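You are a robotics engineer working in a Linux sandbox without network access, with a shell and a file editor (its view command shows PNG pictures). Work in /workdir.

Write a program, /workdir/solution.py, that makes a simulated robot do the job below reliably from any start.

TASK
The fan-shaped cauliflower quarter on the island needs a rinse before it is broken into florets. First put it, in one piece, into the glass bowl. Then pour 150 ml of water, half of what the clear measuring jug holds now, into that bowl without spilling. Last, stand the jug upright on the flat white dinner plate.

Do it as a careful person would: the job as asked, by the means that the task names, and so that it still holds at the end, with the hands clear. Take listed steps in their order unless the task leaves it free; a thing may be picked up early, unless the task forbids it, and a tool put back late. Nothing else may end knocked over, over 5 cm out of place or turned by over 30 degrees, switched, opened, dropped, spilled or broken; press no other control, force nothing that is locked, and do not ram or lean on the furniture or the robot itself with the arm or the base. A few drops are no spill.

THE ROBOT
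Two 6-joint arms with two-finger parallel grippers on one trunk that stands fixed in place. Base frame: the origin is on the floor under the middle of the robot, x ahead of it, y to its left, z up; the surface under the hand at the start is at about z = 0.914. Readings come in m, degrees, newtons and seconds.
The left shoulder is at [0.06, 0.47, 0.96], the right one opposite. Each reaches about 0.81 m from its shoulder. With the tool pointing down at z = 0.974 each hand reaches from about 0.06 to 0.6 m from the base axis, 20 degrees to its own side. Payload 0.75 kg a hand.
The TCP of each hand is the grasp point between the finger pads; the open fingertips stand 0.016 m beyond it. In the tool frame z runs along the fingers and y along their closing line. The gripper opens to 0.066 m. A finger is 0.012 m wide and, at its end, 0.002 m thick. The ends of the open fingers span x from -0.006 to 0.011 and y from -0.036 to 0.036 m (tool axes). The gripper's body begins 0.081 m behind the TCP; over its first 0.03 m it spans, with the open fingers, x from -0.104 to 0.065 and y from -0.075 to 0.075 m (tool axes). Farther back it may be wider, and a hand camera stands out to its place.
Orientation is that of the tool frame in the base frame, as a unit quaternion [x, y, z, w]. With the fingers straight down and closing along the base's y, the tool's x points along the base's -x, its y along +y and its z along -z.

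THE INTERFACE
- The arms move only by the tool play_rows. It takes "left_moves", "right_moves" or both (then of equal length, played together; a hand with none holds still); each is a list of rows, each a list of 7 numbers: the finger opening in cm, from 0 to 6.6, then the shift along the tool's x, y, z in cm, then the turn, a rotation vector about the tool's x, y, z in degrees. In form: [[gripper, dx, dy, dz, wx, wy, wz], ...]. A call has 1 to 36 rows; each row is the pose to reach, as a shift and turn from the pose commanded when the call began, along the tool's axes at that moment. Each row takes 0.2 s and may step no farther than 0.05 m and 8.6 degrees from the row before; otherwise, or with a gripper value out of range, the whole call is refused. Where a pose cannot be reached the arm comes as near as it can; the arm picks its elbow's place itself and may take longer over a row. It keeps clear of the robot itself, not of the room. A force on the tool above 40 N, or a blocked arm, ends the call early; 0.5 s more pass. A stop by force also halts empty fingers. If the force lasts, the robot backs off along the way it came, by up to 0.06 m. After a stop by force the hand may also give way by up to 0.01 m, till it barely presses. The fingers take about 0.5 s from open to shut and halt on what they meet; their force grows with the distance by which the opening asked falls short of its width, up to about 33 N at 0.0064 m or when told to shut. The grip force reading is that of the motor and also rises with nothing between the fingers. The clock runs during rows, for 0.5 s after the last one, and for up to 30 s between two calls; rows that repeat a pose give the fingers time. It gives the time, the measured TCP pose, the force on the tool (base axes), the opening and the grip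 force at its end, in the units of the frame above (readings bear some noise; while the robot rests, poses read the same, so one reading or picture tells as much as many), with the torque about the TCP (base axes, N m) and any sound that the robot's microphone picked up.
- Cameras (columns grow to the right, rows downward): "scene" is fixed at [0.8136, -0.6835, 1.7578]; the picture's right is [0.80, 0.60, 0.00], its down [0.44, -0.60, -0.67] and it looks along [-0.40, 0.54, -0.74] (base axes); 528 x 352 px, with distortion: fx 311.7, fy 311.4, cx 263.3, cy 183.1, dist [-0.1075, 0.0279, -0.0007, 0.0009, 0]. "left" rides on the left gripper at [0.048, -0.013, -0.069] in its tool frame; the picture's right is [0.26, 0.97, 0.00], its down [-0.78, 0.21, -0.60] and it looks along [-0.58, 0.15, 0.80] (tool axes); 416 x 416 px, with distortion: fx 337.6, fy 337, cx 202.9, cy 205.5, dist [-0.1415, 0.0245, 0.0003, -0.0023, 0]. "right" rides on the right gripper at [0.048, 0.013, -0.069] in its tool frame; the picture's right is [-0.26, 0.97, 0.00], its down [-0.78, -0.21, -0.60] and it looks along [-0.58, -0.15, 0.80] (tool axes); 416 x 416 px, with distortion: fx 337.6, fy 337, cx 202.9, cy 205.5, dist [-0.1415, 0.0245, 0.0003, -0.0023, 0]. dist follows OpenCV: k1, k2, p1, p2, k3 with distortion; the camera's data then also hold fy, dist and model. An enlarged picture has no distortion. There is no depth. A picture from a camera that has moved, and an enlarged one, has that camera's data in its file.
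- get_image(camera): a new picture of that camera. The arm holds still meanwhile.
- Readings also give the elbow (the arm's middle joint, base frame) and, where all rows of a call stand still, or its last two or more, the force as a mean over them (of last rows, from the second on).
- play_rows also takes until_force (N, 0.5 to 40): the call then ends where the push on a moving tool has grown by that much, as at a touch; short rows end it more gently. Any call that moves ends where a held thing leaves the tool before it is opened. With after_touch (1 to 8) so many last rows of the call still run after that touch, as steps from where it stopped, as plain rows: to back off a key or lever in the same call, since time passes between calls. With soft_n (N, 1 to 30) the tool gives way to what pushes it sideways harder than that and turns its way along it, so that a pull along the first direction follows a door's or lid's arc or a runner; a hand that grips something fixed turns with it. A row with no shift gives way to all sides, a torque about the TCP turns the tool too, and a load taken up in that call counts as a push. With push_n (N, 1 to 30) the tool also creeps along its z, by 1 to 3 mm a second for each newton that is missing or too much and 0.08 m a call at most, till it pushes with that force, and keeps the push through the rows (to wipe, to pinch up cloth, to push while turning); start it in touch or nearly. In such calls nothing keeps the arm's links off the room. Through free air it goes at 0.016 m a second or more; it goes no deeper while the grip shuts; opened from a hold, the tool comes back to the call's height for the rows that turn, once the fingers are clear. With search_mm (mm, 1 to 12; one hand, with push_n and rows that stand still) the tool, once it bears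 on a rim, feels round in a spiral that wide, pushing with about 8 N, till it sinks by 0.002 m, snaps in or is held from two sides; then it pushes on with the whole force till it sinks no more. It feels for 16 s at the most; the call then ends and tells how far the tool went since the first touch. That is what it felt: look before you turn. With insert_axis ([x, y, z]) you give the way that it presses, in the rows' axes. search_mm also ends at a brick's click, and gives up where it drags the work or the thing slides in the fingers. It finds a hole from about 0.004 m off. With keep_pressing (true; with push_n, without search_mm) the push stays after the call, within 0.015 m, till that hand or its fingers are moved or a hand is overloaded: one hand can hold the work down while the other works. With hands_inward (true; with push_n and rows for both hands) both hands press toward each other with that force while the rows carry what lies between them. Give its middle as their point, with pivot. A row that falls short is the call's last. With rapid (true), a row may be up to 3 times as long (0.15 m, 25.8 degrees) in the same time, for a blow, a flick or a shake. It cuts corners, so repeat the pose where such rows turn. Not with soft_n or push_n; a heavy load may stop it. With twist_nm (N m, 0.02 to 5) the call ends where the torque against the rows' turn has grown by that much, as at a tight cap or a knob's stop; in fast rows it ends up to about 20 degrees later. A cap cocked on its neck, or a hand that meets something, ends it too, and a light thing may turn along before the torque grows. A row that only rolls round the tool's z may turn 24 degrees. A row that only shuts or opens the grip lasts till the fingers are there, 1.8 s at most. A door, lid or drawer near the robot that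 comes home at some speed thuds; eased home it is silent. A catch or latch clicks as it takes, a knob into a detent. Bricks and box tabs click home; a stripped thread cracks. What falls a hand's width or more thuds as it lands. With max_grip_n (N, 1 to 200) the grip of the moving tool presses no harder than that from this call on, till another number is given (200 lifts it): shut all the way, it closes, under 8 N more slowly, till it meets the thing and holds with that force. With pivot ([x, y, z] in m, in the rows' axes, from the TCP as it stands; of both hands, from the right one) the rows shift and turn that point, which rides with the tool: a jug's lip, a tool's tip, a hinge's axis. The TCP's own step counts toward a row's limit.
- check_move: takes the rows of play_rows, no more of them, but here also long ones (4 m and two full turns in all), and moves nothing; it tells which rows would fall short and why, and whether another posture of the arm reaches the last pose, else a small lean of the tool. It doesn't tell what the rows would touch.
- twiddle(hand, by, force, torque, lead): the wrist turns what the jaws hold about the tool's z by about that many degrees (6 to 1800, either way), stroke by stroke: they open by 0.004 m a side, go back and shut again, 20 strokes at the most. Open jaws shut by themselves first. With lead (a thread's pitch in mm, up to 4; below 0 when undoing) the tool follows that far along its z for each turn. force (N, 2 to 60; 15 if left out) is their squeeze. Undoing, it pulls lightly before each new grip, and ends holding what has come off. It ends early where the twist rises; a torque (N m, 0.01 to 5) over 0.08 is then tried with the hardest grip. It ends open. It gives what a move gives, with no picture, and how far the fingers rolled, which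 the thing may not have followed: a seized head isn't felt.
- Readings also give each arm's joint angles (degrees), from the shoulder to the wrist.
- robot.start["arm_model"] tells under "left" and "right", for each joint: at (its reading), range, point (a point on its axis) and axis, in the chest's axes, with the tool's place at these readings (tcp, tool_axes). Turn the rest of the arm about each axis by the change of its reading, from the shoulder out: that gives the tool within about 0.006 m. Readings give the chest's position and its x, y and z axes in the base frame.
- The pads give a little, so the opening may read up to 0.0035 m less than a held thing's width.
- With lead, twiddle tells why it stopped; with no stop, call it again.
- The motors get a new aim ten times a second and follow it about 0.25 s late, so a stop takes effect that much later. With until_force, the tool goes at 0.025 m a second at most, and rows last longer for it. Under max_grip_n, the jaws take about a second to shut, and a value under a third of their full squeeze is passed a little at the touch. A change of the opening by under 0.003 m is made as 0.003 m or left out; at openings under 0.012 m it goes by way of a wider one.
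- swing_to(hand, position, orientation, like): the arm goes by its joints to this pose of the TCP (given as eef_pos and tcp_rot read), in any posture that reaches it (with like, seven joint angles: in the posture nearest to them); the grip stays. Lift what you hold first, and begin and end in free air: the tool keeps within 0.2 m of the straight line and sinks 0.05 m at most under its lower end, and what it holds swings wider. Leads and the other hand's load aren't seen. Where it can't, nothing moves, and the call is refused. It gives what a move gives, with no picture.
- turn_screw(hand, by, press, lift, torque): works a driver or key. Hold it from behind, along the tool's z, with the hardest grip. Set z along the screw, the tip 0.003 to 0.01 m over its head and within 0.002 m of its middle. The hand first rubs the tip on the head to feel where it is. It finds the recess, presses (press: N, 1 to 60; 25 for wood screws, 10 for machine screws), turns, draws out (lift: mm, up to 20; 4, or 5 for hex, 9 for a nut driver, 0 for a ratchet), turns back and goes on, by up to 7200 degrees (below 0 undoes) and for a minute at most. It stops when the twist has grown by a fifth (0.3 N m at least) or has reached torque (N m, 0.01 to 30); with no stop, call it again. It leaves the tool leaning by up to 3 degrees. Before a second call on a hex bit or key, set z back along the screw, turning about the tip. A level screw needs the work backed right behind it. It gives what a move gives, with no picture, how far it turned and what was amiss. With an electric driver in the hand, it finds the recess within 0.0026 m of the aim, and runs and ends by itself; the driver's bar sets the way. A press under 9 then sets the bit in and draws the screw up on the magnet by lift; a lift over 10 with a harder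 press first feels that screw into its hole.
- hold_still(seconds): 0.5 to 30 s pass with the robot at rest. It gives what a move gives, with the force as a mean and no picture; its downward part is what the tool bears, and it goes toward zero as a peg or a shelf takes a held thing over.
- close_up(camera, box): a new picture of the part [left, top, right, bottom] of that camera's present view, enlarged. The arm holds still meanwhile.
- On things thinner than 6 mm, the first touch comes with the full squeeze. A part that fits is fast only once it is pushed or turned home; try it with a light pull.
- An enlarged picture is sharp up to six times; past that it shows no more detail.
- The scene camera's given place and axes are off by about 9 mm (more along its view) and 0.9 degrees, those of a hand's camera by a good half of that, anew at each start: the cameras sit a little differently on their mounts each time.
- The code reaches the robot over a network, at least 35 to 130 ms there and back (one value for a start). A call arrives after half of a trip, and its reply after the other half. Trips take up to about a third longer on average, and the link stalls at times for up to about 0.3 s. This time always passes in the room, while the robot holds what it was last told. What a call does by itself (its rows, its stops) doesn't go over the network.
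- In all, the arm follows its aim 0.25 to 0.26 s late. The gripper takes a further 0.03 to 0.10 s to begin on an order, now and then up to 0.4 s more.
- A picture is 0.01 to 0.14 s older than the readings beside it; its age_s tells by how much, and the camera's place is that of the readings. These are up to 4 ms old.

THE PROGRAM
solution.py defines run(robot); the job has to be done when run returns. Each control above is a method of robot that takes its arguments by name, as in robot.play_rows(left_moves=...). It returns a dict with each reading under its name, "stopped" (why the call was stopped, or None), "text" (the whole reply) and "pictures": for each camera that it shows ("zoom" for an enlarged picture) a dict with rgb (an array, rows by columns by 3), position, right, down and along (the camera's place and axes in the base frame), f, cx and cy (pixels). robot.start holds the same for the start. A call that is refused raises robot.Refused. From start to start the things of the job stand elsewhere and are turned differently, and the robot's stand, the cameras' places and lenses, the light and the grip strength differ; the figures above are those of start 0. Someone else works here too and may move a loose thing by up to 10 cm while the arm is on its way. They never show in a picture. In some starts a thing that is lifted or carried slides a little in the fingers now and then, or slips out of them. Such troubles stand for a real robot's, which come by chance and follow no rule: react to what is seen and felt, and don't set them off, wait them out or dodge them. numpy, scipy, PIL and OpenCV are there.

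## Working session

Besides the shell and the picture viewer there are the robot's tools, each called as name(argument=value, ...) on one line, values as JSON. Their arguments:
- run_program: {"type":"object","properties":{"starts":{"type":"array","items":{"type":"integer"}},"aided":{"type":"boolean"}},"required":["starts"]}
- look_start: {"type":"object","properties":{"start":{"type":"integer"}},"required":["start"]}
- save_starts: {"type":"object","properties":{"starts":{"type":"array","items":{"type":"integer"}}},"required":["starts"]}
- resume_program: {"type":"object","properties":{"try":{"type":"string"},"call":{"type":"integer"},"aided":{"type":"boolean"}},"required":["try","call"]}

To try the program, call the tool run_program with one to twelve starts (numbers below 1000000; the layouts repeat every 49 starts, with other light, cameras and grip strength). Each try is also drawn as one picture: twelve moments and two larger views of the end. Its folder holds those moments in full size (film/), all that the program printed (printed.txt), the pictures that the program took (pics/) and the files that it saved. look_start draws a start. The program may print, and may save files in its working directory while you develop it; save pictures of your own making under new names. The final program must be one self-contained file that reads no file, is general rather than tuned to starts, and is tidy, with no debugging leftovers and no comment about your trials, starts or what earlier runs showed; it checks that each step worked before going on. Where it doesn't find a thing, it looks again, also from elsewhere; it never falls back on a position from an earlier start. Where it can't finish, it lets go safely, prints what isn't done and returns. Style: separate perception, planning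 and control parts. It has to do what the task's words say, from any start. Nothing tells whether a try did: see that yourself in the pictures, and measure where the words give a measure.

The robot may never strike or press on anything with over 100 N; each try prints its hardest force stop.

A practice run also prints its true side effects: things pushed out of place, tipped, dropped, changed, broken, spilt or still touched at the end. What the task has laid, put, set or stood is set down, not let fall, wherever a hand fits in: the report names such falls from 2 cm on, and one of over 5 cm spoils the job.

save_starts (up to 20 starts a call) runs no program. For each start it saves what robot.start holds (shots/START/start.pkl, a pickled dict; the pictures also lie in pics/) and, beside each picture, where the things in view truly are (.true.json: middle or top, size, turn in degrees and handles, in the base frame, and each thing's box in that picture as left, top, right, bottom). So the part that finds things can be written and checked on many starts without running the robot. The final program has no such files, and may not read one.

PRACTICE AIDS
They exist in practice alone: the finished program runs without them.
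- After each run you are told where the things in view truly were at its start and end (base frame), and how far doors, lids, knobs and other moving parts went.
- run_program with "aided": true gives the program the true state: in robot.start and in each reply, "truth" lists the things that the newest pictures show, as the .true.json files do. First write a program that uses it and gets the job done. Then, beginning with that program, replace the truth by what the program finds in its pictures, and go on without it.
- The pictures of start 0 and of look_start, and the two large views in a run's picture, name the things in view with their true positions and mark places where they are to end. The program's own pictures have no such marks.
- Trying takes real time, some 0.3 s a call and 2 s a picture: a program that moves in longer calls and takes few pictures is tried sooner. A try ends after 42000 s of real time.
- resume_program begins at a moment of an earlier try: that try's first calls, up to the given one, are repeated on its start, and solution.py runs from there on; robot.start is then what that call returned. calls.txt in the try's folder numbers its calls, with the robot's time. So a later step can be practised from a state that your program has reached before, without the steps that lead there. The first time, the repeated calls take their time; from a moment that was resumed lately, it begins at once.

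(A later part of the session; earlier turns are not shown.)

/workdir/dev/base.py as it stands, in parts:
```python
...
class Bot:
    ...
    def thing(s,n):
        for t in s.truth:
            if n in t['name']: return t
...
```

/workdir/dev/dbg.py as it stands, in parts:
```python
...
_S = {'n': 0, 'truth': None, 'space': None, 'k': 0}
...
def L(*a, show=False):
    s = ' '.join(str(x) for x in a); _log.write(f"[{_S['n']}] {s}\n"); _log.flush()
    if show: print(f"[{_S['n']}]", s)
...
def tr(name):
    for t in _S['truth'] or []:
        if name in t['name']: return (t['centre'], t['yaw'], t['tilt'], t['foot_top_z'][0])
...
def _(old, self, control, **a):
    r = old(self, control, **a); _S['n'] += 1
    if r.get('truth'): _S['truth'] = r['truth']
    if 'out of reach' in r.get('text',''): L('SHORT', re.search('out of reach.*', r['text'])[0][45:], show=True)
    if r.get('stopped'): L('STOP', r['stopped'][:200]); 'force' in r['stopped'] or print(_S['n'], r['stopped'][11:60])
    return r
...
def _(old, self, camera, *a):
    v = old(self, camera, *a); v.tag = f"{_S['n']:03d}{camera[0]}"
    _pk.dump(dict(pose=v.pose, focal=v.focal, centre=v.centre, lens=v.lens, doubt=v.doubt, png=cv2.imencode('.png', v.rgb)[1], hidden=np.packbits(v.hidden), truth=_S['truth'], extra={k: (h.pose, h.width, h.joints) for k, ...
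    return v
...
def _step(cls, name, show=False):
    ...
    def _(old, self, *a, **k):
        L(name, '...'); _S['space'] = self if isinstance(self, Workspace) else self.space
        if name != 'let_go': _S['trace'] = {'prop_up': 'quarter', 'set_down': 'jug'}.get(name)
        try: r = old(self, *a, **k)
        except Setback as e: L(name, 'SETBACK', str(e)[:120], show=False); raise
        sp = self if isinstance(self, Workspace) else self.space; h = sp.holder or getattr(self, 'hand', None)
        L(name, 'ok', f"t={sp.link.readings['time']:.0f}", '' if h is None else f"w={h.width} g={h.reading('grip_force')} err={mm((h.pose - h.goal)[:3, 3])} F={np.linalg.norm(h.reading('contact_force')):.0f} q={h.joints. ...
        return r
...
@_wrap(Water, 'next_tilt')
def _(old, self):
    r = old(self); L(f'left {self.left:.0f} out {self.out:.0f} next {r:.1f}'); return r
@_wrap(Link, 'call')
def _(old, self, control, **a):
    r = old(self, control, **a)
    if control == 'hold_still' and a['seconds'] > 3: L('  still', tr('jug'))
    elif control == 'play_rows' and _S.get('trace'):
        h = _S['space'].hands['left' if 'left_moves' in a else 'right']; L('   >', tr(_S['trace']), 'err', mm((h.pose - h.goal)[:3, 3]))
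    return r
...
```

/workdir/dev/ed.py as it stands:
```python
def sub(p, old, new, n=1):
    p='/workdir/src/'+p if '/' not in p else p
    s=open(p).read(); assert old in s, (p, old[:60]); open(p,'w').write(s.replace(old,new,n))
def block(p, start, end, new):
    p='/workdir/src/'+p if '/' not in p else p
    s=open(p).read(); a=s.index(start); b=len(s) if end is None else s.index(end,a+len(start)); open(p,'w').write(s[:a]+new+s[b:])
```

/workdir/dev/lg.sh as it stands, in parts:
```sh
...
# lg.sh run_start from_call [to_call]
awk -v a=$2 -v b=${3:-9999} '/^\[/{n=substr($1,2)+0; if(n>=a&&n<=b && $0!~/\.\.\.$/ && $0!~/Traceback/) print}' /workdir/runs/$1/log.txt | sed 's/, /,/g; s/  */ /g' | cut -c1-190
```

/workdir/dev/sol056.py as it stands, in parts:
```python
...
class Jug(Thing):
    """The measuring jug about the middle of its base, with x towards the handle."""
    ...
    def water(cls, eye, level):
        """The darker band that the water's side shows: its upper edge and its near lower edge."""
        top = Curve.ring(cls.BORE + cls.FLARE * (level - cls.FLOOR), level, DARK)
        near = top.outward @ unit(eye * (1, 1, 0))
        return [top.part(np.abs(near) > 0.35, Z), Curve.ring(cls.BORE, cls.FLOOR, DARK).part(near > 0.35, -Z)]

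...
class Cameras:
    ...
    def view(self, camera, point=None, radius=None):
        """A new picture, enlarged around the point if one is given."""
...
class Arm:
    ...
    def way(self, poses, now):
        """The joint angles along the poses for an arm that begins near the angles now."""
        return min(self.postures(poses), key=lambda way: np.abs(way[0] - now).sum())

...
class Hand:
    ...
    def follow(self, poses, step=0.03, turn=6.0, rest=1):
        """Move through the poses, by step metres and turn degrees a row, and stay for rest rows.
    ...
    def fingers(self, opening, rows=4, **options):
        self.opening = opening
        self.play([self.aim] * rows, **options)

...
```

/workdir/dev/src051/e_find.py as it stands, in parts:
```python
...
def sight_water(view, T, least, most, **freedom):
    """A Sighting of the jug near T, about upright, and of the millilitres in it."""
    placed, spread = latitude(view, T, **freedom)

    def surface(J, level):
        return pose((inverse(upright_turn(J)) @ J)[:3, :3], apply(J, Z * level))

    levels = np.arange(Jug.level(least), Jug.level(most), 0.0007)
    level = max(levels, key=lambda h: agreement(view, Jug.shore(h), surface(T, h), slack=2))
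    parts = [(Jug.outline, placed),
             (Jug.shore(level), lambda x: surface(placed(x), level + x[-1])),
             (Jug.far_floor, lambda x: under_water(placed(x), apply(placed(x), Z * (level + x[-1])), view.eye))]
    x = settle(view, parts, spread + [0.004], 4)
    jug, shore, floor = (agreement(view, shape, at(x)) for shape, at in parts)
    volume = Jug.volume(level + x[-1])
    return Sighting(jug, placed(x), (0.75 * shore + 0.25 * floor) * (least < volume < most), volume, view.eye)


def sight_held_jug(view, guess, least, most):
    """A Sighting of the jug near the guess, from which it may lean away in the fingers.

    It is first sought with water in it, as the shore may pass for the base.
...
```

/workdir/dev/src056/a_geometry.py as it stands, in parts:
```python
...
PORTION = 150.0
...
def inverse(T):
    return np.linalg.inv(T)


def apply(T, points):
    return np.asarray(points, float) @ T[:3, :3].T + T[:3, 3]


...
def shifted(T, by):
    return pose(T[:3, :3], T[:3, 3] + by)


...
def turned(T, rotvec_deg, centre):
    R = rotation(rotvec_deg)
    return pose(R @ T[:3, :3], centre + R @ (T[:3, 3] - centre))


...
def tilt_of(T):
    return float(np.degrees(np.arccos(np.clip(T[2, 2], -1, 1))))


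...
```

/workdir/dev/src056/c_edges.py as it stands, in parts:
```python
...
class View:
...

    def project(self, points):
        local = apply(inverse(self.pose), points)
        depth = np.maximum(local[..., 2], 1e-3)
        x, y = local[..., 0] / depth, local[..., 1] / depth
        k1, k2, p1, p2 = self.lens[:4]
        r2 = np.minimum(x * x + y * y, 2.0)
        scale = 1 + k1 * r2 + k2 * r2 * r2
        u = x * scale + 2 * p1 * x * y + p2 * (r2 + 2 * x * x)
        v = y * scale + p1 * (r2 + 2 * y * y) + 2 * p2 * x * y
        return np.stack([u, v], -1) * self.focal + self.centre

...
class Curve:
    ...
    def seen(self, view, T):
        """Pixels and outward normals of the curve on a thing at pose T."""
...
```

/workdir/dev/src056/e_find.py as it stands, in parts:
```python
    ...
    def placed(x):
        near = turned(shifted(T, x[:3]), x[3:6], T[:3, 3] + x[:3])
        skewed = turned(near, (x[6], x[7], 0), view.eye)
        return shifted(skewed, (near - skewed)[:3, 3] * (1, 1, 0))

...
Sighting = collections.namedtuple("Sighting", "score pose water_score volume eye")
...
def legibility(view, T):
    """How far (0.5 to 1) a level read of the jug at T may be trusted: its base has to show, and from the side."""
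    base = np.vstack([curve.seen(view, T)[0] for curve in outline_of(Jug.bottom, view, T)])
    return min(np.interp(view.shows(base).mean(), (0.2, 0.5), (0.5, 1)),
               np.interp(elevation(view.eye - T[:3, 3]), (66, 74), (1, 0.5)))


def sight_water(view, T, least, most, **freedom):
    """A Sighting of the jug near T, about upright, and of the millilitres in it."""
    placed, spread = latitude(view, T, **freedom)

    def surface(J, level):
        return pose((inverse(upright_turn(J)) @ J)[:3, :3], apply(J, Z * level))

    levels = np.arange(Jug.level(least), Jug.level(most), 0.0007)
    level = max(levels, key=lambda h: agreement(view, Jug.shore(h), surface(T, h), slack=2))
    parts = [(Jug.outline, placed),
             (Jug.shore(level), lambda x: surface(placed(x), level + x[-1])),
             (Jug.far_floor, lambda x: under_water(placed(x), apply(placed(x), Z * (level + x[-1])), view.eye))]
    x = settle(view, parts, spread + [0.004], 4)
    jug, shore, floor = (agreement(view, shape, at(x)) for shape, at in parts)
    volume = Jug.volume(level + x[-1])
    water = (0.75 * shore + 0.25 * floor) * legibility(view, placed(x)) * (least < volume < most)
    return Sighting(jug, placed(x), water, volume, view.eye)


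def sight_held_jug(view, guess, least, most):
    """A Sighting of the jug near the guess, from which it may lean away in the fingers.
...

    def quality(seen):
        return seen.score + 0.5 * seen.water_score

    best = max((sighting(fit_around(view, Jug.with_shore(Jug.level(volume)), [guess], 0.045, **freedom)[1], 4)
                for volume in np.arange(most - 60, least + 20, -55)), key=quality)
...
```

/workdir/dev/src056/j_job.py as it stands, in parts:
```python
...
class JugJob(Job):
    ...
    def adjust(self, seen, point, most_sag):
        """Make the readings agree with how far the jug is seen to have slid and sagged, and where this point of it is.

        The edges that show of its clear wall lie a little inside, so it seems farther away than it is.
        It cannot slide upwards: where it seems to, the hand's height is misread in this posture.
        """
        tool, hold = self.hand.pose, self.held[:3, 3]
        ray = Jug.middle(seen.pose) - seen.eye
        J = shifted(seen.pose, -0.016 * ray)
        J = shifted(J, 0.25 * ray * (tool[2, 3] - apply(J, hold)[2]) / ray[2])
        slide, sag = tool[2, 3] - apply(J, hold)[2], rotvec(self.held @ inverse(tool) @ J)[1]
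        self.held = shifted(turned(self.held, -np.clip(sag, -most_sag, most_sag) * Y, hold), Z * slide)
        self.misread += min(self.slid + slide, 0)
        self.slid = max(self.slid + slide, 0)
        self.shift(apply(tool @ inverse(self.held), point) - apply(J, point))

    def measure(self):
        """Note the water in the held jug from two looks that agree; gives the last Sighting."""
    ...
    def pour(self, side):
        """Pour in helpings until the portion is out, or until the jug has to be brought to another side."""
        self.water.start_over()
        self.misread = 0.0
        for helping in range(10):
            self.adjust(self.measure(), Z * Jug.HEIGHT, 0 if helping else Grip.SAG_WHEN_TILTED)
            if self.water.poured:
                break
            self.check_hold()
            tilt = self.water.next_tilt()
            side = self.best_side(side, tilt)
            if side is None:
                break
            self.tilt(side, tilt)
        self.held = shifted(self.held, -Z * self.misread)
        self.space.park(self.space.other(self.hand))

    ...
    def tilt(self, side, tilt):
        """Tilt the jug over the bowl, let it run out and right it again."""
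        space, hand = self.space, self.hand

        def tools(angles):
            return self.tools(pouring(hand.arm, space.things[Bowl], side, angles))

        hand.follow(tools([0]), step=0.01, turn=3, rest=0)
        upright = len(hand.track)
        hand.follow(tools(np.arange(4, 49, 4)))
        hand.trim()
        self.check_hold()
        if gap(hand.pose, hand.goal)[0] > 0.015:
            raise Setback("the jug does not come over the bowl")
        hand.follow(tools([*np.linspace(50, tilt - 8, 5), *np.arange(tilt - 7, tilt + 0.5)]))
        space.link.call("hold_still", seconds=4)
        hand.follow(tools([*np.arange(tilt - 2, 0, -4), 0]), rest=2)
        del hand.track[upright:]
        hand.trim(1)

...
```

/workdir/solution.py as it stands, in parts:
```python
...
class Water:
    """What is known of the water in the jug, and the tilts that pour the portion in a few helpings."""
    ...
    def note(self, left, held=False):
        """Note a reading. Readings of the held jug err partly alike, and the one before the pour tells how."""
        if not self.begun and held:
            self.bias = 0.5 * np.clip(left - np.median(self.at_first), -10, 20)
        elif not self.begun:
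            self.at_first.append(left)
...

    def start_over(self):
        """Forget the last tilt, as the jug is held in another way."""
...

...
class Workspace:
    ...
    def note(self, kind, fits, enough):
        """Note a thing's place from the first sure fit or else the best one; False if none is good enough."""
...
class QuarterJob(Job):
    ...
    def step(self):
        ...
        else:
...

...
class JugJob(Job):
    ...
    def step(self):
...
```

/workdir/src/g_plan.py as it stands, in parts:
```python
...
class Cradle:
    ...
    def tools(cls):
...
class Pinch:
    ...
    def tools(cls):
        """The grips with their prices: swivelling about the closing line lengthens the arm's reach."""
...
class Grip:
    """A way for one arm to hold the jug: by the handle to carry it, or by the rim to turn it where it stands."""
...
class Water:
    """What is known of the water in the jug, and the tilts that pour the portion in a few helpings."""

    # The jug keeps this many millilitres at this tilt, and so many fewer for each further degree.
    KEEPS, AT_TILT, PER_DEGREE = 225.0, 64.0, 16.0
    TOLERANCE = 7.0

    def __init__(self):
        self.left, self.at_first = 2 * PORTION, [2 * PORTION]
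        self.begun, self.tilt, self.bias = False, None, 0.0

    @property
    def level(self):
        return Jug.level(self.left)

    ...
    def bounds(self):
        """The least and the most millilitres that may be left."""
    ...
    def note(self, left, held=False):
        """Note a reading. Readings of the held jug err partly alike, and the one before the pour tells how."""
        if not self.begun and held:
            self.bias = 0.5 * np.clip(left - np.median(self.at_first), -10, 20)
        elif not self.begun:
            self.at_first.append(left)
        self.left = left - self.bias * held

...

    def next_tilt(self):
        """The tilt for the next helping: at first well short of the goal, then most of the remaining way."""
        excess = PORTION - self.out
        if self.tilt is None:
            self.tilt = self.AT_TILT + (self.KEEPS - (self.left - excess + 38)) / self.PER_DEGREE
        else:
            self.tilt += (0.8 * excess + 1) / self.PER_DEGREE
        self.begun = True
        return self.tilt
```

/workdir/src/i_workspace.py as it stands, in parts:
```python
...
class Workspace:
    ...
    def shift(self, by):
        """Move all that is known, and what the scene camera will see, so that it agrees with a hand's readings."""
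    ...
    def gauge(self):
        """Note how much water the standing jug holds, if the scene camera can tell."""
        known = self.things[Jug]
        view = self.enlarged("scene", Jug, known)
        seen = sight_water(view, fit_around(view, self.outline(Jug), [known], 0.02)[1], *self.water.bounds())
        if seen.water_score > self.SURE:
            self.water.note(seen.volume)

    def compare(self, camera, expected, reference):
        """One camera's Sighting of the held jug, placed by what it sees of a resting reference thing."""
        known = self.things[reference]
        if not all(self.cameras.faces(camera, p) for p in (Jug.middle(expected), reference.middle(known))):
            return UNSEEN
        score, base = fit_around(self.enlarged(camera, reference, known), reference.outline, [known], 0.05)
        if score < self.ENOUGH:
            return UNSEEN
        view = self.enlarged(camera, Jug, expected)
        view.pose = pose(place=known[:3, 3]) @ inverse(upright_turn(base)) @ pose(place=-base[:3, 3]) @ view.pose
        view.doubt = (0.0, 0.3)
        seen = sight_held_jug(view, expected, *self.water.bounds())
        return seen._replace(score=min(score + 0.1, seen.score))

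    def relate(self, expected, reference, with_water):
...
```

```bash
cd /workdir; python - <<'E'
exec(open('dev/ed.py').read())
sub('c_edges.py','''    def project(self, points):''','''    def bare(self):
        """The same view with no part of it disregarded."""
        bare = copy.copy(self)
        bare.hidden, bare.edges = np.zeros_like(self.hidden), {}
        return bare

    def project(self, points):''')
sub('e_find.py','''    water = (0.75 * shore + 0.25 * floor) * legibility(view, placed(x)) * (least < volume < most)
    return Sighting(jug, placed(x), water, volume, view.eye)
''','''    return Sighting(jug, placed(x), (0.75 * shore + 0.25 * floor) * (least < volume < most), volume, view.eye)


def quality(seen):
    return seen.score + 0.5 * seen.water_score
''')
sub('e_find.py','''    def quality(seen):
        return seen.score + 0.5 * seen.water_score

''','')
sub('i_workspace.py','''        if seen.water_score > self.SURE:''','''        if seen.water_score * legibility(view, seen.pose) > self.SURE:''')
sub('i_workspace.py','''        """One camera's Sighting of the held jug, placed by what it sees of a resting reference thing."""
''','''        """One camera's Sighting of the held jug, placed by what it sees of a resting reference thing.

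        Before a dark background, much of the jug is taken for the arm, so it is also sought in the bare picture.
        """
''')
sub('i_workspace.py','''        seen = sight_held_jug(view, expected, *self.water.bounds())
        return seen._replace(score=min(score + 0.1, seen.score))
''','''        seen = max((sight_held_jug(v, expected, *self.water.bounds()) for v in (view, view.bare())), key=quality)
        return seen._replace(score=min(score + 0.1, seen.score),
                             water_score=seen.water_score * legibility(view, seen.pose))
''')
sub('g_plan.py','''    KEEPS, AT_TILT, PER_DEGREE = 225.0, 64.0, 16.0
    TOLERANCE = 7.0
''','''    KEEPS, AT_TILT, PER_DEGREE = 235.0, 64.0, 16.0
    TOLERANCE, RESERVE = 7.0, 55.0
''')
sub('g_plan.py','''        self.begun, self.tilt, self.bias = False, None, 0.0
''','''        self.begun, self.bias = False, 0.0
        self.tilt = self.before = None
''')
block('g_plan.py','    def next_tilt(self):',None,'''    def next_tilt(self, lean):
        """The tilt for the next helping: at first well short of the goal, then most of the remaining way.

        The jug may keep a part of the lean, in degrees towards its spout, that it has in the fingers.
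        """
        excess = PORTION - self.out
        if self.tilt is None:
            keep = self.left - excess + self.RESERVE
            self.tilt = self.AT_TILT + (self.KEEPS - keep) / self.PER_DEGREE - 0.55 * max(lean, 0)
        else:
            nothing_ran = self.left > self.before - 3
            self.tilt += max(0.8 * excess / self.PER_DEGREE, 0.9 * nothing_ran)
        self.begun, self.before = True, self.left
        return self.tilt


''')
sub('j_job.py','''        It cannot slide upwards: where it seems to, the hand's height is misread in this posture.
''','''        It cannot slide upwards: where it seems to, the hand's height is misread in this posture.
        Gives the degrees by which it leans towards its spout beyond the sag that is allowed for.
''')
sub('j_job.py','''        self.held = shifted(turned(self.held, -np.clip(sag, -most_sag, most_sag) * Y, hold), Z * slide)
''','''        allowed = np.clip(sag, -most_sag, most_sag)
        self.held = shifted(turned(self.held, -allowed * Y, hold), Z * slide)
''')
sub('j_job.py','''        self.shift(apply(tool @ inverse(self.held), point) - apply(J, point))
''','''        self.shift(apply(tool @ inverse(self.held), point) - apply(J, point))
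        return allowed - sag
''')
sub('j_job.py','''            self.adjust(self.measure(), Z * Jug.HEIGHT, 0 if helping else Grip.SAG_WHEN_TILTED)''','''            lean = self.adjust(self.measure(), Z * Jug.HEIGHT, 0 if helping else Grip.SAG_WHEN_TILTED)''')
sub('j_job.py','self.water.next_tilt()','self.water.next_tilt(lean)')
sub('j_job.py','''        hand.follow(tools([*np.linspace(50, tilt - 8, 5), *np.arange(tilt - 7, tilt + 0.5)]))
''','''        hand.follow(tools([*np.linspace(50, tilt - 8, 5), *np.arange(tilt - 7, tilt - 1.5)]))
        behind = np.clip(tilt - 2 - tilt_of(hand.pose @ inverse(self.held)), -1, 2)
        hand.follow(tools(np.linspace(tilt - 2, tilt + behind, 4)[1:]))
''')
E
grep -n 'def tilt_of' -A4 src/a_geometry.py; grep -n 'quality\|legibility' src/*.py; tail -30 dev/dbg.py | cut -c1-220; cat dev/mkd.sh
```

```text
118:def tilt_of(T):
119-    return float(np.degrees(np.arccos(np.clip(T[2, 2], -1, 1))))
120-
121-
122-def gap(A, B):
src/e_find.py:101:def legibility(view, T):
src/e_find.py:126:def quality(seen):
src/e_find.py:141:                for volume in np.arange(most - 60, least + 20, -55)), key=quality)
src/e_find.py:144:    return max([best] + [sighting(base @ pose(rotation(lean)), 6) for lean in leans], key=quality)
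src/i_workspace.py:156:        if seen.water_score * legibility(view, seen.pose) > self.SURE:
src/i_workspace.py:173:        seen = max((sight_held_jug(v, expected, *self.water.bounds()) for v in (view, view.bare())), key=quality)
src/i_workspace.py:175:                             water_score=seen.water_score * legibility(view, seen.pose))
    r = old(self, Q, m); L('choose', m.__name__, r[0].side, round(gap(r[1], getattr(m, 'STRAIGHT', r[1]))[1])); return r
@_wrap(JugJob, 'adjust')
def _(old, self, seen, point, limit):
    sp = self.space; exp = self.hand.pose @ inverse(self.held); s0 = sp.cameras.scene_shift.copy(); r = old(self, seen, point, limit); J = self.hand.pose @ inverse(self.held); ref = Bowl if np.any(point) else Plate
    e = ''
    if _S['truth']:
        t, b = tr('jug'), tr('bowl' if ref is Bowl else 'plate')
        e = f"err {mm(apply(J, (.012, 0, .072)) - sp.things[ref][:3, 3] * (1, 1, 0) - t[0] + np.multiply(b[0], (1, 1, 0)))} z seen/fk {mm([apply(T, (.012, 0, .072))[2] - t[0][2] for T in (seen.pose, exp)])} yaw {wrap(yaw
    L('  REL', f"{seen.score:.2f} slid {(self.slid+self.misread*(ref is Bowl))*1000:.0f} {e} chg {rotvec(inverse(exp) @ seen.pose).round(1).tolist()} shift {mm(sp.cameras.scene_shift - s0)[:2]} w {self.hand.width}")
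    return r
@_wrap(JugJob, 'shut_at')
def _(old, self, tool, *a):
    r = old(self, tool, *a); L('  width', r, 'at', mm(self.hand.pose[:3, 3]), tr('jug')); return r
_data = open('data.pkl', 'wb')
@_wrap(Hand, 'check')
def _(old, self, reply):
    _pk.dump(dict(n=_S['n'], side=self.side, aim=self.aim, goal=self.goal, pose=self.pose, q=self.joints, f=self.reading('contact_force'), m=self.reading('wrist_torque'), w=self.width, g=self.reading('grip_force'), held=
    return old(self, reply)
_run = run
def run(robot):
    _S['truth'] = robot.start.get('truth')
    try: _run(robot); _end()
    except Exception: L(_tb.format_exc()); L(_tb.format_exc().strip().split('\n')[-1][:150], show=True)
def _end():
    sp = _S['space']; sp.locate(Jug); sp.gauge(); print('ml', *_S.get('ml', []), f'out {sp.water.out:.0f}')
@_wrap(JugJob, 'inspect')
def _(old, self, hand, carry):
    r = old(self, hand, carry); t = tr('jug')
    if t: L('  inspect err', mm((self.space.things[Jug][:3, 3] - t[0] + .012 * heading(t[1]))[:2]), round(wrap(yaw_of(self.space.things[Jug]) - t[1])), 'from', mm(apply(inverse(r @ carry.grip.tool), hand.pose[:3, 3])), r
    return r
#!/bin/bash
cd /workdir; LC_ALL=C; cat $(ls src/*.py | LC_ALL=C sort) dev/dbg.py $1 > solution.py; python3 -c "import ast;exec(open('solution.py').read().split('# ======== debug')[0])"
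```

```bash
cd /workdir; python - <<'E'
exec(open('dev/ed.py').read())
sub('/workdir/dev/dbg.py','''def _(old, self):
    r = old(self); L(f'left {self.left:.0f} out {self.out:.0f} next {r:.1f}'); return r''','''def _(old, self, lean):
    r = old(self, lean); L(f'left {self.left:.0f} out {self.out:.0f} lean {lean:.1f} next {r:.1f}'); return r''')
sub('/workdir/dev/dbg.py','''L('  still', tr('jug'))''','''L('  still', tr('jug'), 'achieved', round(tilt_of(_S['job'].hand.pose @ inverse(_S['job'].held)), 2))''')
sub('/workdir/dev/dbg.py','''        L(name, '...'); ''','''        L(name, '...'); _S['job'] = self if isinstance(self, JugJob) else _S.get('job'); ''')
E
bash dev/mkd.sh && python -c "import ast;ast.parse(open('solution.py').read())"; cat > /tmp/t.py <<'E'
exec(open('dev/lib.py').read())
for e0 in (-4,0,3):
  for left0,lean in ((300,0),(300,6.8),(165,0)):
    w=Water(); w.note(300); w.note(300); true=left0
    if left0<300: w.begun=True
    w.note(true,held=True); w.start_over(); o=[]
    for k in range(10):
        if w.poured: break
        t=w.next_tilt(lean); true=min(true,235-16*(t+e0+.5*lean-64)); w.note(true,held=True); o.append(f'{t:.1f}:{true:.0f}')
    print(e0,left0,lean,*o)
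E
python /tmp/t.py
```

```text
-4 300 0 65.9:269 71.8:174 73.0:155
-4 300 6.8 62.1:274 68.4:175 69.6:155
-4 165 0 65.9:165 66.8:165 67.7:165 68.6:165 69.5:165 70.4:165 71.3:165 72.2:165 73.1:154
0 300 0 65.9:205 68.6:161 69.2:152
0 300 6.8 62.1:210 65.2:162 65.8:152
0 165 0 65.9:165 66.8:165 67.7:165 68.6:162 69.2:152
3 300 0 65.9:157 66.2:151
3 300 6.8 62.1:162 62.8:152
3 165 0 65.9:157 66.2:151
```

run_program(starts=[107,109,113,110,106])

```text
start 107: the program ran to its end; ended at 472 s after 278 calls; force stops 0; side effects: none; picture: runs/057_start107/film.png
truly, at the start (base frame, m): cored cauliflower quarter middle [0.556, 0.331, 0.976], turned -90.0 degrees; glass bowl middle [0.464, 0.129, 0.961], turned 102.0 degrees; measuring jug middle [0.504, -0.098, 0.986], turned -172.0 degrees; dinner plate middle [0.424, -0.335, 0.926], turned 93.0 degrees; cauliflower floret middle [0.53, 0.381, 0.968], turned -90.0 degrees; cauliflower floret middle [0.515, 0.356, 0.947], turned -90.0 degrees; cauliflower floret middle [0.519, 0.316, 0.943], turned -90.0 degrees; cauliflower floret middle [0.56, 0.366, 0.947], turned -90.0 degrees; cauliflower floret middle [0.537, 0.297, 0.954], turned -90.0 degrees; cauliflower floret middle [0.575, 0.329, 0.942], turned -90.0 degrees; cauliflower floret middle [0.585, 0.313, 0.968], turned -90.0 degrees
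truly, at the end (base frame, m): cored cauliflower quarter middle [0.475, 0.118, 0.972], turned -106.0 degrees; glass bowl middle [0.464, 0.129, 0.961], turned 102.0 degrees; measuring jug middle [0.413, -0.334, 0.993], turned -173.0 degrees; dinner plate middle [0.424, -0.335, 0.926], turned 93.0 degrees; cauliflower floret middle [0.457, 0.15, 1.015], turned -106.0 degrees; cauliflower floret middle [0.474, 0.162, 0.981], turned -106.0 degrees; cauliflower floret middle [0.479, 0.146, 0.945], turned -106.0 degrees
Done: the quarter and about 154 ml of water are in the bowl; the jug is on the plate.
ml t301 t303 t301 t302 301 218 162 147 t144 out 158

start 109: the program ran to its end; ended at 350 s after 216 calls; force stops 0; side effects: none; picture: runs/057_start109/film.png
truly, at the start (base frame, m): cored cauliflower quarter middle [0.506, 0.231, 0.976], turned -90.0 degrees; glass bowl middle [0.459, 0.065, 0.961], turned -90.0 degrees; measuring jug middle [0.355, -0.164, 0.986], turned 86.0 degrees; dinner plate middle [0.382, -0.465, 0.926], turned -89.0 degrees; cauliflower floret middle [0.48, 0.281, 0.968], turned -90.0 degrees; cauliflower floret middle [0.465, 0.256, 0.947], turned -90.0 degrees; cauliflower floret middle [0.51, 0.266, 0.947], turned -90.0 degrees; cauliflower floret middle [0.469, 0.216, 0.943], turned -90.0 degrees; cauliflower floret middle [0.487, 0.197, 0.954], turned -90.0 degrees; cauliflower floret middle [0.535, 0.213, 0.968], turned -90.0 degrees
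truly, at the end (base frame, m): cored cauliflower quarter middle [0.48, 0.055, 0.974], turned -78.0 degrees; glass bowl middle [0.459, 0.065, 0.961], turned -90.0 degrees; measuring jug middle [0.397, -0.47, 0.993], turned -51.0 degrees; dinner plate middle [0.382, -0.465, 0.926], turned -89.0 degrees; cauliflower crumb middle [0.565, -0.44, 0.916], turned -90.0 degrees; cauliflower floret middle [0.447, 0.081, 1.012], turned -78.0 degrees; cauliflower floret middle [0.464, 0.097, 0.98], turned -78.0 degrees
Done: the quarter and about 146 ml of water are in the bowl; the jug is on the plate.
ml t312 t312 t298 t292 284 149 t160 out 140

start 113: the program ran to its end; ended at 481 s after 302 calls; force stops 0; side effects: none; picture: runs/057_start113/film.png
truly, at the start (base frame, m): cored cauliflower quarter middle [0.556, 0.381, 0.976], turned -90.0 degrees; glass bowl middle [0.509, 0.215, 0.961], turned -90.0 degrees; measuring jug middle [0.431, -0.009, 0.986], turned 132.0 degrees; dinner plate middle [0.46, -0.27, 0.926], turned -90.0 degrees; cauliflower leaf middle [0.519, 0.335, 0.943], turned -90.0 degrees; cauliflower floret middle [0.537, 0.347, 0.954], turned -90.0 degrees; cauliflower floret middle [0.519, 0.366, 0.943], turned -90.0 degrees; cauliflower floret middle [0.515, 0.406, 0.947], turned -90.0 degrees; cauliflower floret middle [0.53, 0.431, 0.968], turned -90.0 degrees; cauliflower floret middle [0.585, 0.363, 0.968], turned -90.0 degrees; cauliflower floret middle [0.575, 0.379, 0.942], turned -90.0 degrees; cauliflower floret middle [0.56, 0.416, 0.947], turned -90.0 degrees
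truly, at the end (base frame, m): cored cauliflower quarter middle [0.546, 0.144, 0.972], turned -62.0 degrees; glass bowl middle [0.538, 0.139, 0.961], turned -91.0 degrees; measuring jug middle [0.449, -0.272, 0.993], turned -168.0 degrees; dinner plate middle [0.46, -0.27, 0.926], turned -90.0 degrees; cauliflower floret middle [0.51, 0.155, 1.014], turned -62.0 degrees; cauliflower floret middle [0.493, 0.137, 0.989], turned -62.0 degrees; cauliflower floret middle [0.516, 0.177, 0.981], turned -62.0 degrees; cauliflower floret middle [0.532, 0.17, 0.946], turned -62.0 degrees; cauliflower floret middle [0.53, 0.119, 0.939], turned -62.0 degrees; cauliflower floret middle [0.563, 0.159, 0.944], turned -62.0 degrees
Done: the quarter and about 158 ml of water are in the bowl; the jug is on the plate.
ml t298 t297 t299 t299 287 228 155 153 136 t127 out 172

start 110: the program ran to its end; ended at 434 s after 289 calls; force stops 0; side effects: none; picture: runs/057_start110/film.png
truly, at the start (base frame, m): cored cauliflower quarter middle [0.456, 0.281, 0.976], turned -90.0 degrees; glass bowl middle [0.409, 0.115, 0.961], turned -90.0 degrees; measuring jug middle [0.428, -0.078, 0.986], turned 10.0 degrees; dinner plate middle [0.36, -0.37, 0.926], turned -90.0 degrees; cauliflower floret middle [0.43, 0.331, 0.968], turned -90.0 degrees; cauliflower floret middle [0.415, 0.306, 0.947], turned -90.0 degrees; cauliflower floret middle [0.46, 0.316, 0.947], turned -90.0 degrees; cauliflower floret middle [0.419, 0.266, 0.943], turned -90.0 degrees; cauliflower floret middle [0.437, 0.247, 0.954], turned -90.0 degrees; cauliflower floret middle [0.475, 0.279, 0.942], turned -90.0 degrees; cauliflower floret middle [0.485, 0.263, 0.968], turned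 -90.0 degrees
truly, at the end (base frame, m): glass bowl middle [0.409, 0.115, 0.961], turned -90.0 degrees; measuring jug middle [0.348, -0.372, 0.993], turned 176.0 degrees; dinner plate middle [0.36, -0.37, 0.926], turned -90.0 degrees; cauliflower crumb middle [0.515, -0.39, 0.916], turned -90.0 degrees; cauliflower floret middle [0.399, 0.132, 1.012], turned -89.0 degrees; cauliflower floret middle [0.421, 0.144, 0.981], turned -89.0 degrees; cauliflower floret middle [0.379, 0.126, 0.984], turned -89.0 degrees; cauliflower crumb middle [0.615, -0.612, 0.918], turned -90.0 degrees
Done: the quarter and about 149 ml of water are in the bowl; the jug is on the plate.
ml t306 t307 t307 t307 t310 t310 312 206 169 161 t152 out 155

start 106: the program ran to its end; ended at 484 s after 273 calls; force stops 0; side effects: none; picture: runs/057_start106/film.png
truly, at the start (base frame, m): cored cauliflower quarter middle [0.606, 0.331, 0.976], turned -90.0 degrees; glass bowl middle [0.559, 0.165, 0.961], turned -90.0 degrees; measuring jug middle [0.501, -0.061, 0.986], turned 98.0 degrees; dinner plate middle [0.51, -0.32, 0.926], turned -90.0 degrees; cauliflower floret middle [0.58, 0.381, 0.968], turned -90.0 degrees; cauliflower floret middle [0.565, 0.356, 0.947], turned -90.0 degrees; cauliflower floret middle [0.569, 0.316, 0.943], turned -90.0 degrees; cauliflower floret middle [0.587, 0.297, 0.954], turned -90.0 degrees; cauliflower floret middle [0.635, 0.313, 0.968], turned -90.0 degrees
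truly, at the end (base frame, m): glass bowl middle [0.559, 0.165, 0.961], turned -90.0 degrees; measuring jug middle [0.496, -0.316, 0.993], turned 179.0 degrees; dinner plate middle [0.51, -0.32, 0.926], turned -90.0 degrees; cauliflower floret middle [0.541, 0.183, 1.012], turned -65.0 degrees; cauliflower floret middle [0.525, 0.169, 0.984], turned -65.0 degrees
Done: the quarter and about 145 ml of water are in the bowl; the jug is on the plate.
ml t307 t306 t304 t304 t308 t309 298 171 157 t170 out 137
```

```bash
cd /workdir; for s in 107 109 113 110 106; do echo "== $s"; grep -E 'next|still|REL|level|water' runs/057_start$s/log.txt | sed 's/ shift.*w / w /' | cut -c1-110 | grep -v 'water' ; done
```

```text
== 107
[154]   level 154s 0.69 0.81 303 ml
[154]   level 154s 0.82 0.82 301 ml
[158]   level 158s 0.68 0.81 306 ml
[158]   level 158s 0.82 0.83 301 ml
[158]   REL 0.78 slid -1  chg [-1.1, -1.1, 2.7] w 0.0096
[158] left 301 out 0 lean 0.0 next 65.8
[166]   still None achieved 65.38
[172]   level 172s 0.62 0.78 249 ml
[172]   level 172s 0.84 0.80 218 ml
[176]   level 176s 0.61 0.79 245 ml
[176]   level 176s 0.82 0.81 219 ml
[176]   REL 0.74 slid -1  chg [-1.3, 0.8, 2.9] w 0.0096
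[176] left 219 out 83 lean -0.8 next 69.1
[183]   still None achieved 69.06
[189]   level 189s 0.64 0.78 214 ml
[189]   level 189s 0.85 0.77 164 ml
[193]   level 193s 0.64 0.78 184 ml
[193]   level 193s 0.83 0.78 161 ml
[193]   REL 0.74 slid -3  chg [-1.3, 1.0, 2.9] w 0.0093
[193] left 163 out 139 lean -1.0 next 69.7
[201]   still None achieved 69.68
[207]   level 207s 0.65 0.81 200 ml
[207]   level 207s 0.86 0.78 147 ml
[211]   level 211s 0.63 0.80 167 ml
[211]   level 211s 0.85 0.78 147 ml
[211]   REL 0.74 slid -3  chg [-1.3, 1.0, 2.9] w 0.0093
[266]   level 266s 0.58 0.82 154 ml
[266]   level 266s 0.73 0.84 140 ml
[266]   REL 0.73 slid 1  chg [1.0, 0.3, 2.2] w 0.0093
== 109
[151]   level 151s 0.71 0.69 287 ml
[151]   level 151s 0.67 0.68 286 ml
[155]   level 155l 0.66 0.59 291 ml
[155]   level 155l 0.74 0.59 288 ml
[163]   level 163s 0.62 0.61 281 ml
[163]   level 163s 0.56 0.54 317 ml
[167]   level 167l 0.65 0.59 292 ml
[167]   level 167l 0.74 0.58 288 ml
[167]   REL 0.57 slid 8  chg [-5.8, -10.5, 7.3] w 0.01
[167] left 289 out 11 lean 8.0 next 61.5
[172]   still None achieved 61.33
[182]   level 182s 0.65 0.57 154 ml
[182]   level 182s 0.64 0.52 153 ml
[186]   level 186l 0.67 0.64 147 ml
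[186]   level 186l 0.72 0.65 150 ml
[190]   level 190s 0.73 0.74 149 ml
[190]   level 190s 0.76 0.72 148 ml
[190]   REL 0.68 slid 12  chg [-5.8, -6.7, 7.4] w 0.0097
[203]   level 203s 0.69 0.79 159 ml
[203]   level 203s 0.74 0.79 159 ml
[203]   REL 0.74 slid 22  chg [-8.7, -3.6, 7.9] w 0.0097
== 113
[162]   level 162s 0.65 0.75 282 ml
[162]   level 162s 0.81 0.71 281 ml
[166]   level 166s 0.68 0.79 290 ml
[166]   level 166s 0.81 0.73 289 ml
[170]   level 170s 0.63 0.72 284 ml
[170]   level 170s 0.82 0.73 285 ml
[170]   REL 0.72 slid -7  chg [0.3, -1.9, 4.7] w 0.0103
[170] left 292 out 7 lean 0.0 next 65.9
[177]   still None achieved 65.56
[183]   level 183s 0.69 0.79 233 ml
[183]   level 183s 0.80 0.80 228 ml
[187]   level 187s 0.68 0.78 234 ml
[187]   level 187s 0.79 0.78 227 ml
[187]   REL 0.70 slid -6  chg [-0.4, 1.7, 3.9] w 0.0097
[187] left 233 out 66 lean -1.7 next 70.1
[195]   still None achieved 69.79
[201]   level 201s 0.64 0.84 157 ml
[201]   level 201s 0.80 0.84 155 ml
[205]   level 205s 0.65 0.86 157 ml
[205]   level 205s 0.80 0.86 155 ml
[205]   REL 0.69 slid -8  chg [-0.7, 2.1, 3.8] w 0.0097
[205] left 160 out 139 lean -2.1 next 70.7
[213]   still None achieved 70.38
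[218]   level 218s 0.65 0.90 157 ml
[218]   level 218s 0.79 0.91 152 ml
[222]   level 222s 0.68 0.91 158 ml
[222]   level 222s 0.80 0.91 154 ml
[222]   REL 0.69 slid -4  chg [-1.3, 2.8, 2.5] w 0.0097
[222] left 158 out 141 lean -2.8 next 71.6
[229]   still None achieved 71.45
[235]   level 235s 0.64 0.85 140 ml
[235]   level 235s 0.80 0.86 135 ml
[239]   level 239s 0.66 0.85 141 ml
[239]   level 239s 0.79 0.87 138 ml
[239]   REL 0.69 slid 0  chg [-2.1, 2.7, 2.8] w 0.0097
[289]   level 289s 0.66 0.70 124 ml
[289]   level 289s 0.74 0.70 119 ml
[289]   REL 0.74 slid 1  chg [0.8, -2.1, -2.7] w 0.0097
== 110
[171]   level 171s 0.68 0.81 309 ml
[171]   level 171s 0.67 0.88 315 ml
[175]   level 175s 0.68 0.80 307 ml
[175]   level 175s 0.70 0.80 310 ml
[175]   REL 0.70 slid 3  chg [-1.6, 0.1, 0.5] w 0.0096
[175] left 310 out -3 lean 0.0 next 65.4
[183]   still None achieved 65.48
[189]   level 189s 0.70 0.88 206 ml
[189]   level 189s 0.74 0.79 204 ml
[193]   level 193s 0.68 0.88 211 ml
[193]   level 193s 0.72 0.81 205 ml
[193]   REL 0.72 slid 3  chg [-2.1, 0.7, 1.0] w 0.0096
[193] left 203 out 104 lean -0.7 next 67.7
[199]   still None achieved 68.21
[205]   level 205s 0.70 0.85 168 ml
[205]   level 205s 0.70 0.86 171 ml
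[209]   level 209s 0.69 0.77 168 ml
[209]   level 209s 0.72 0.77 169 ml
[209]   REL 0.72 slid 3  chg [-2.2, 0.6, 1.0] w 0.0096
[209] left 166 out 141 lean -0.6 next 68.2
[214]   still None achieved 68.16
[219]   level 219s 0.69 0.77 159 ml
[219]   level 219s 0.72 0.78 163 ml
[223]   level 223s 0.70 0.76 158 ml
[223]   level 223s 0.73 0.77 159 ml
[223]   REL 0.73 slid 1  chg [-2.2, 0.5, 1.7] w 0.0096
[275]   level 275s 0.66 0.88 156 ml
[275]   level 275s 0.73 0.88 154 ml
[275]   REL 0.73 slid 0  chg [-0.6, 2.5, 0.7] w 0.0096
== 106
[179]   level 179s 0.70 0.87 298 ml
[179]   level 179s 0.78 0.87 297 ml
[183]   level 183s 0.71 0.87 298 ml
[183]   level 183s 0.77 0.87 298 ml
[183]   REL 0.76 slid -1  chg [-2.1, 1.0, 5.1] w 0.0098
[183] left 302 out 4 lean 0.0 next 65.5
[189]   still None achieved 65.99
[195]   level 195s 0.70 0.85 171 ml
[195]   level 195s 0.79 0.86 171 ml
[199]   level 199s 0.67 0.85 171 ml
[199]   level 199s 0.78 0.85 171 ml
[199]   REL 0.68 slid -1  chg [-2.5, 0.6, 4.6] w 0.0096
[199] left 175 out 131 lean -0.6 next 66.5
[206]   still None achieved 66.12
[212]   level 212s 0.71 0.86 157 ml
[212]   level 212s 0.81 0.86 157 ml
[216]   level 216s 0.69 0.86 157 ml
[216]   level 216s 0.81 0.86 156 ml
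[216]   REL 0.68 slid -1  chg [-2.4, 0.7, 4.6] w 0.0096
[261]   level 261s 0.69 0.86 174 ml
[261]   level 261s 0.72 0.85 175 ml
[261]   REL 0.72 slid 0  chg [0.2, 0.5, -2.0] w 0.0095
```

```bash
cd /workdir; python - <<'E'
exec(open('dev/ed.py').read())
sub('g_plan.py','- 0.55 * max(lean, 0)','- 0.9 * max(lean, 0)')
sub('g_plan.py','0.9 * nothing_ran','0.7 * nothing_ran')
sub('g_plan.py','The jug may keep a part of the lean, in degrees towards its spout, that it has in the fingers.','The jug may keep most of the lean, in degrees towards its spout, that it has in the fingers.')
sub('g_plan.py','''    TOLERANCE, RESERVE = 7.0, 55.0
''','''    TOLERANCE, RESERVE = 7.0, 55.0
    # The held jug seems to have this many millilitres more in it than it has.
    SEEMS_MORE = 4.0
''')
sub('g_plan.py','self.begun, self.bias = False, 0.0','self.begun, self.bias = False, self.SEEMS_MORE')
sub('g_plan.py','self.bias = 0.5 * np.clip(left - np.median(self.at_first), -10, 20)','self.bias = self.SEEMS_MORE + 0.5 * np.clip(left - np.median(self.at_first), -16, 20)')
E
sed -n '/^class Water/,$p' src/g_plan.py; python /tmp/t.py; ls runs/056_start106/film; sed -n '38,110p' runs/056_start106/calls.txt | awk '{printf "%s:%s:%s  ", $1,$2,substr($4,1,5)}'
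```

```text
class Water:
    """What is known of the water in the jug, and the tilts that pour the portion in a few helpings."""

    # The jug keeps this many millilitres at this tilt, and so many fewer for each further degree.
    KEEPS, AT_TILT, PER_DEGREE = 235.0, 64.0, 16.0
    TOLERANCE, RESERVE = 7.0, 55.0
    # The held jug seems to have this many millilitres more in it than it has.
    SEEMS_MORE = 4.0

    def __init__(self):
        self.left, self.at_first = 2 * PORTION, [2 * PORTION]
        self.begun, self.bias = False, self.SEEMS_MORE
        self.tilt = self.before = None

    @property
    def level(self):
        return Jug.level(self.left)

    @property
    def out(self):
        return np.median(self.at_first) - self.left

    @property
    def poured(self):
        return self.begun and self.out > PORTION - self.TOLERANCE

    def bounds(self):
        """The least and the most millilitres that may be left."""
        return 70.0 if self.begun else self.left - 60, self.left + 60

    def note(self, left, held=False):
        """Note a reading. Readings of the held jug err partly alike, and the one before the pour tells how."""
        if not self.begun and held:
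            self.bias = self.SEEMS_MORE + 0.5 * np.clip(left - np.median(self.at_first), -16, 20)
        elif not self.begun:
            self.at_first.append(left)
        self.left = left - self.bias * held

    def start_over(self):
        """Forget the last tilt, as the jug is held in another way."""
        self.tilt = None

    def next_tilt(self, lean):
        """The tilt for the next helping: at first well short of the goal, then most of the remaining way.

        The jug may keep most of the lean, in degrees towards its spout, that it has in the fingers.
        """
        excess = PORTION - self.out
        if self.tilt is None:
            keep = self.left - excess + self.RESERVE
            self.tilt = self.AT_TILT + (self.KEEPS - keep) / self.PER_DEGREE - 0.9 * max(lean, 0)
        else:
            nothing_ran = self.left > self.before - 3
            self.tilt += max(0.8 * excess / self.PER_DEGREE, 0.7 * nothing_ran)
        self.begun, self.before = True, self.left
        return self.tilt


-4 300 0 65.9:269 71.6:177 72.8:159
-4 300 6.8 59.8:300 67.1:196 69.1:162 69.6:156
-4 165 0 65.9:165 66.6:165 67.3:165 68.0:165 68.7:165 69.4:165 70.1:165 70.8:165 71.5:165 72.2:165
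0 300 0 65.9:205 68.4:164 68.9:156
0 300 6.8 59.8:249 64.5:173 65.4:158
0 165 0 65.9:165 66.6:165 67.3:165 68.0:165 68.7:160
3 300 0 65.9:157
3 300 6.8 59.8:201 62.1:163 62.5:156
3 165 0 65.9:157
00_0s.png
01_7s.png
02_22s.png
03_53s.png
04_81s.png
05_108s.png
06_144s.png
07_200s.png
08_253s.png
09_335s.png
10_422s.png
11_515s.png
38:44.3:play_  39:44.4:get_i  40:44.9:close  41:47.3:play_  42:47.4:get_i  43:50.1:play_  44:50.2:get_i  45:52.0:play_  46:53.0:play_  47:54.0:play_  48:55.0:play_  49:56.0:play_  50:60.2:play_  51:62.0:play_  52:64.0:play_  53:69.0:play_  54:70.0:play_  55:71.8:swing  56:72.8:play_  57:73.9:play_  58:74.0:close  59:74.3:close  60:74.4:close  61:77.5:swing  62:78.5:play_  63:78.6:get_i  64:79.1:close  65:81.2:play_  66:81.3:get_i  67:83.6:play_  68:83.7:get_i  69:85.5:play_  70:86.5:play_  71:90.9:play_  72:92.5:play_  73:92.6:close  74:99.9:play_  75:107.7:play_  76:115.5:play_  77:123.4:play_  78:131.2:play_  79:135.0:play_  80:136.0:play_  81:143.9:play_  82:151.7:play_  83:159.5:play_  84:167.3:play_  85:175.1:play_  86:182.9:play_  87:187.2:play_  88:188.8:play_  89:190.4:play_  90:192.0:play_  91:192.1:close  92:200.1:play_  93:203.9:play_  94:204.9:play_  95:205.0:get_i  96:206.7:play_  97:207.7:play_  98:208.7:play_  99:209.7:play_  100:211.2:play_  101:212.2:play_  102:214.0:play_  103:216.4:play_  104:217.4:play_  105:219.2:swing  106:219.3:close  107:219.7:close  108:219.8:close  109:220.3:close  110:220.6:close  
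```

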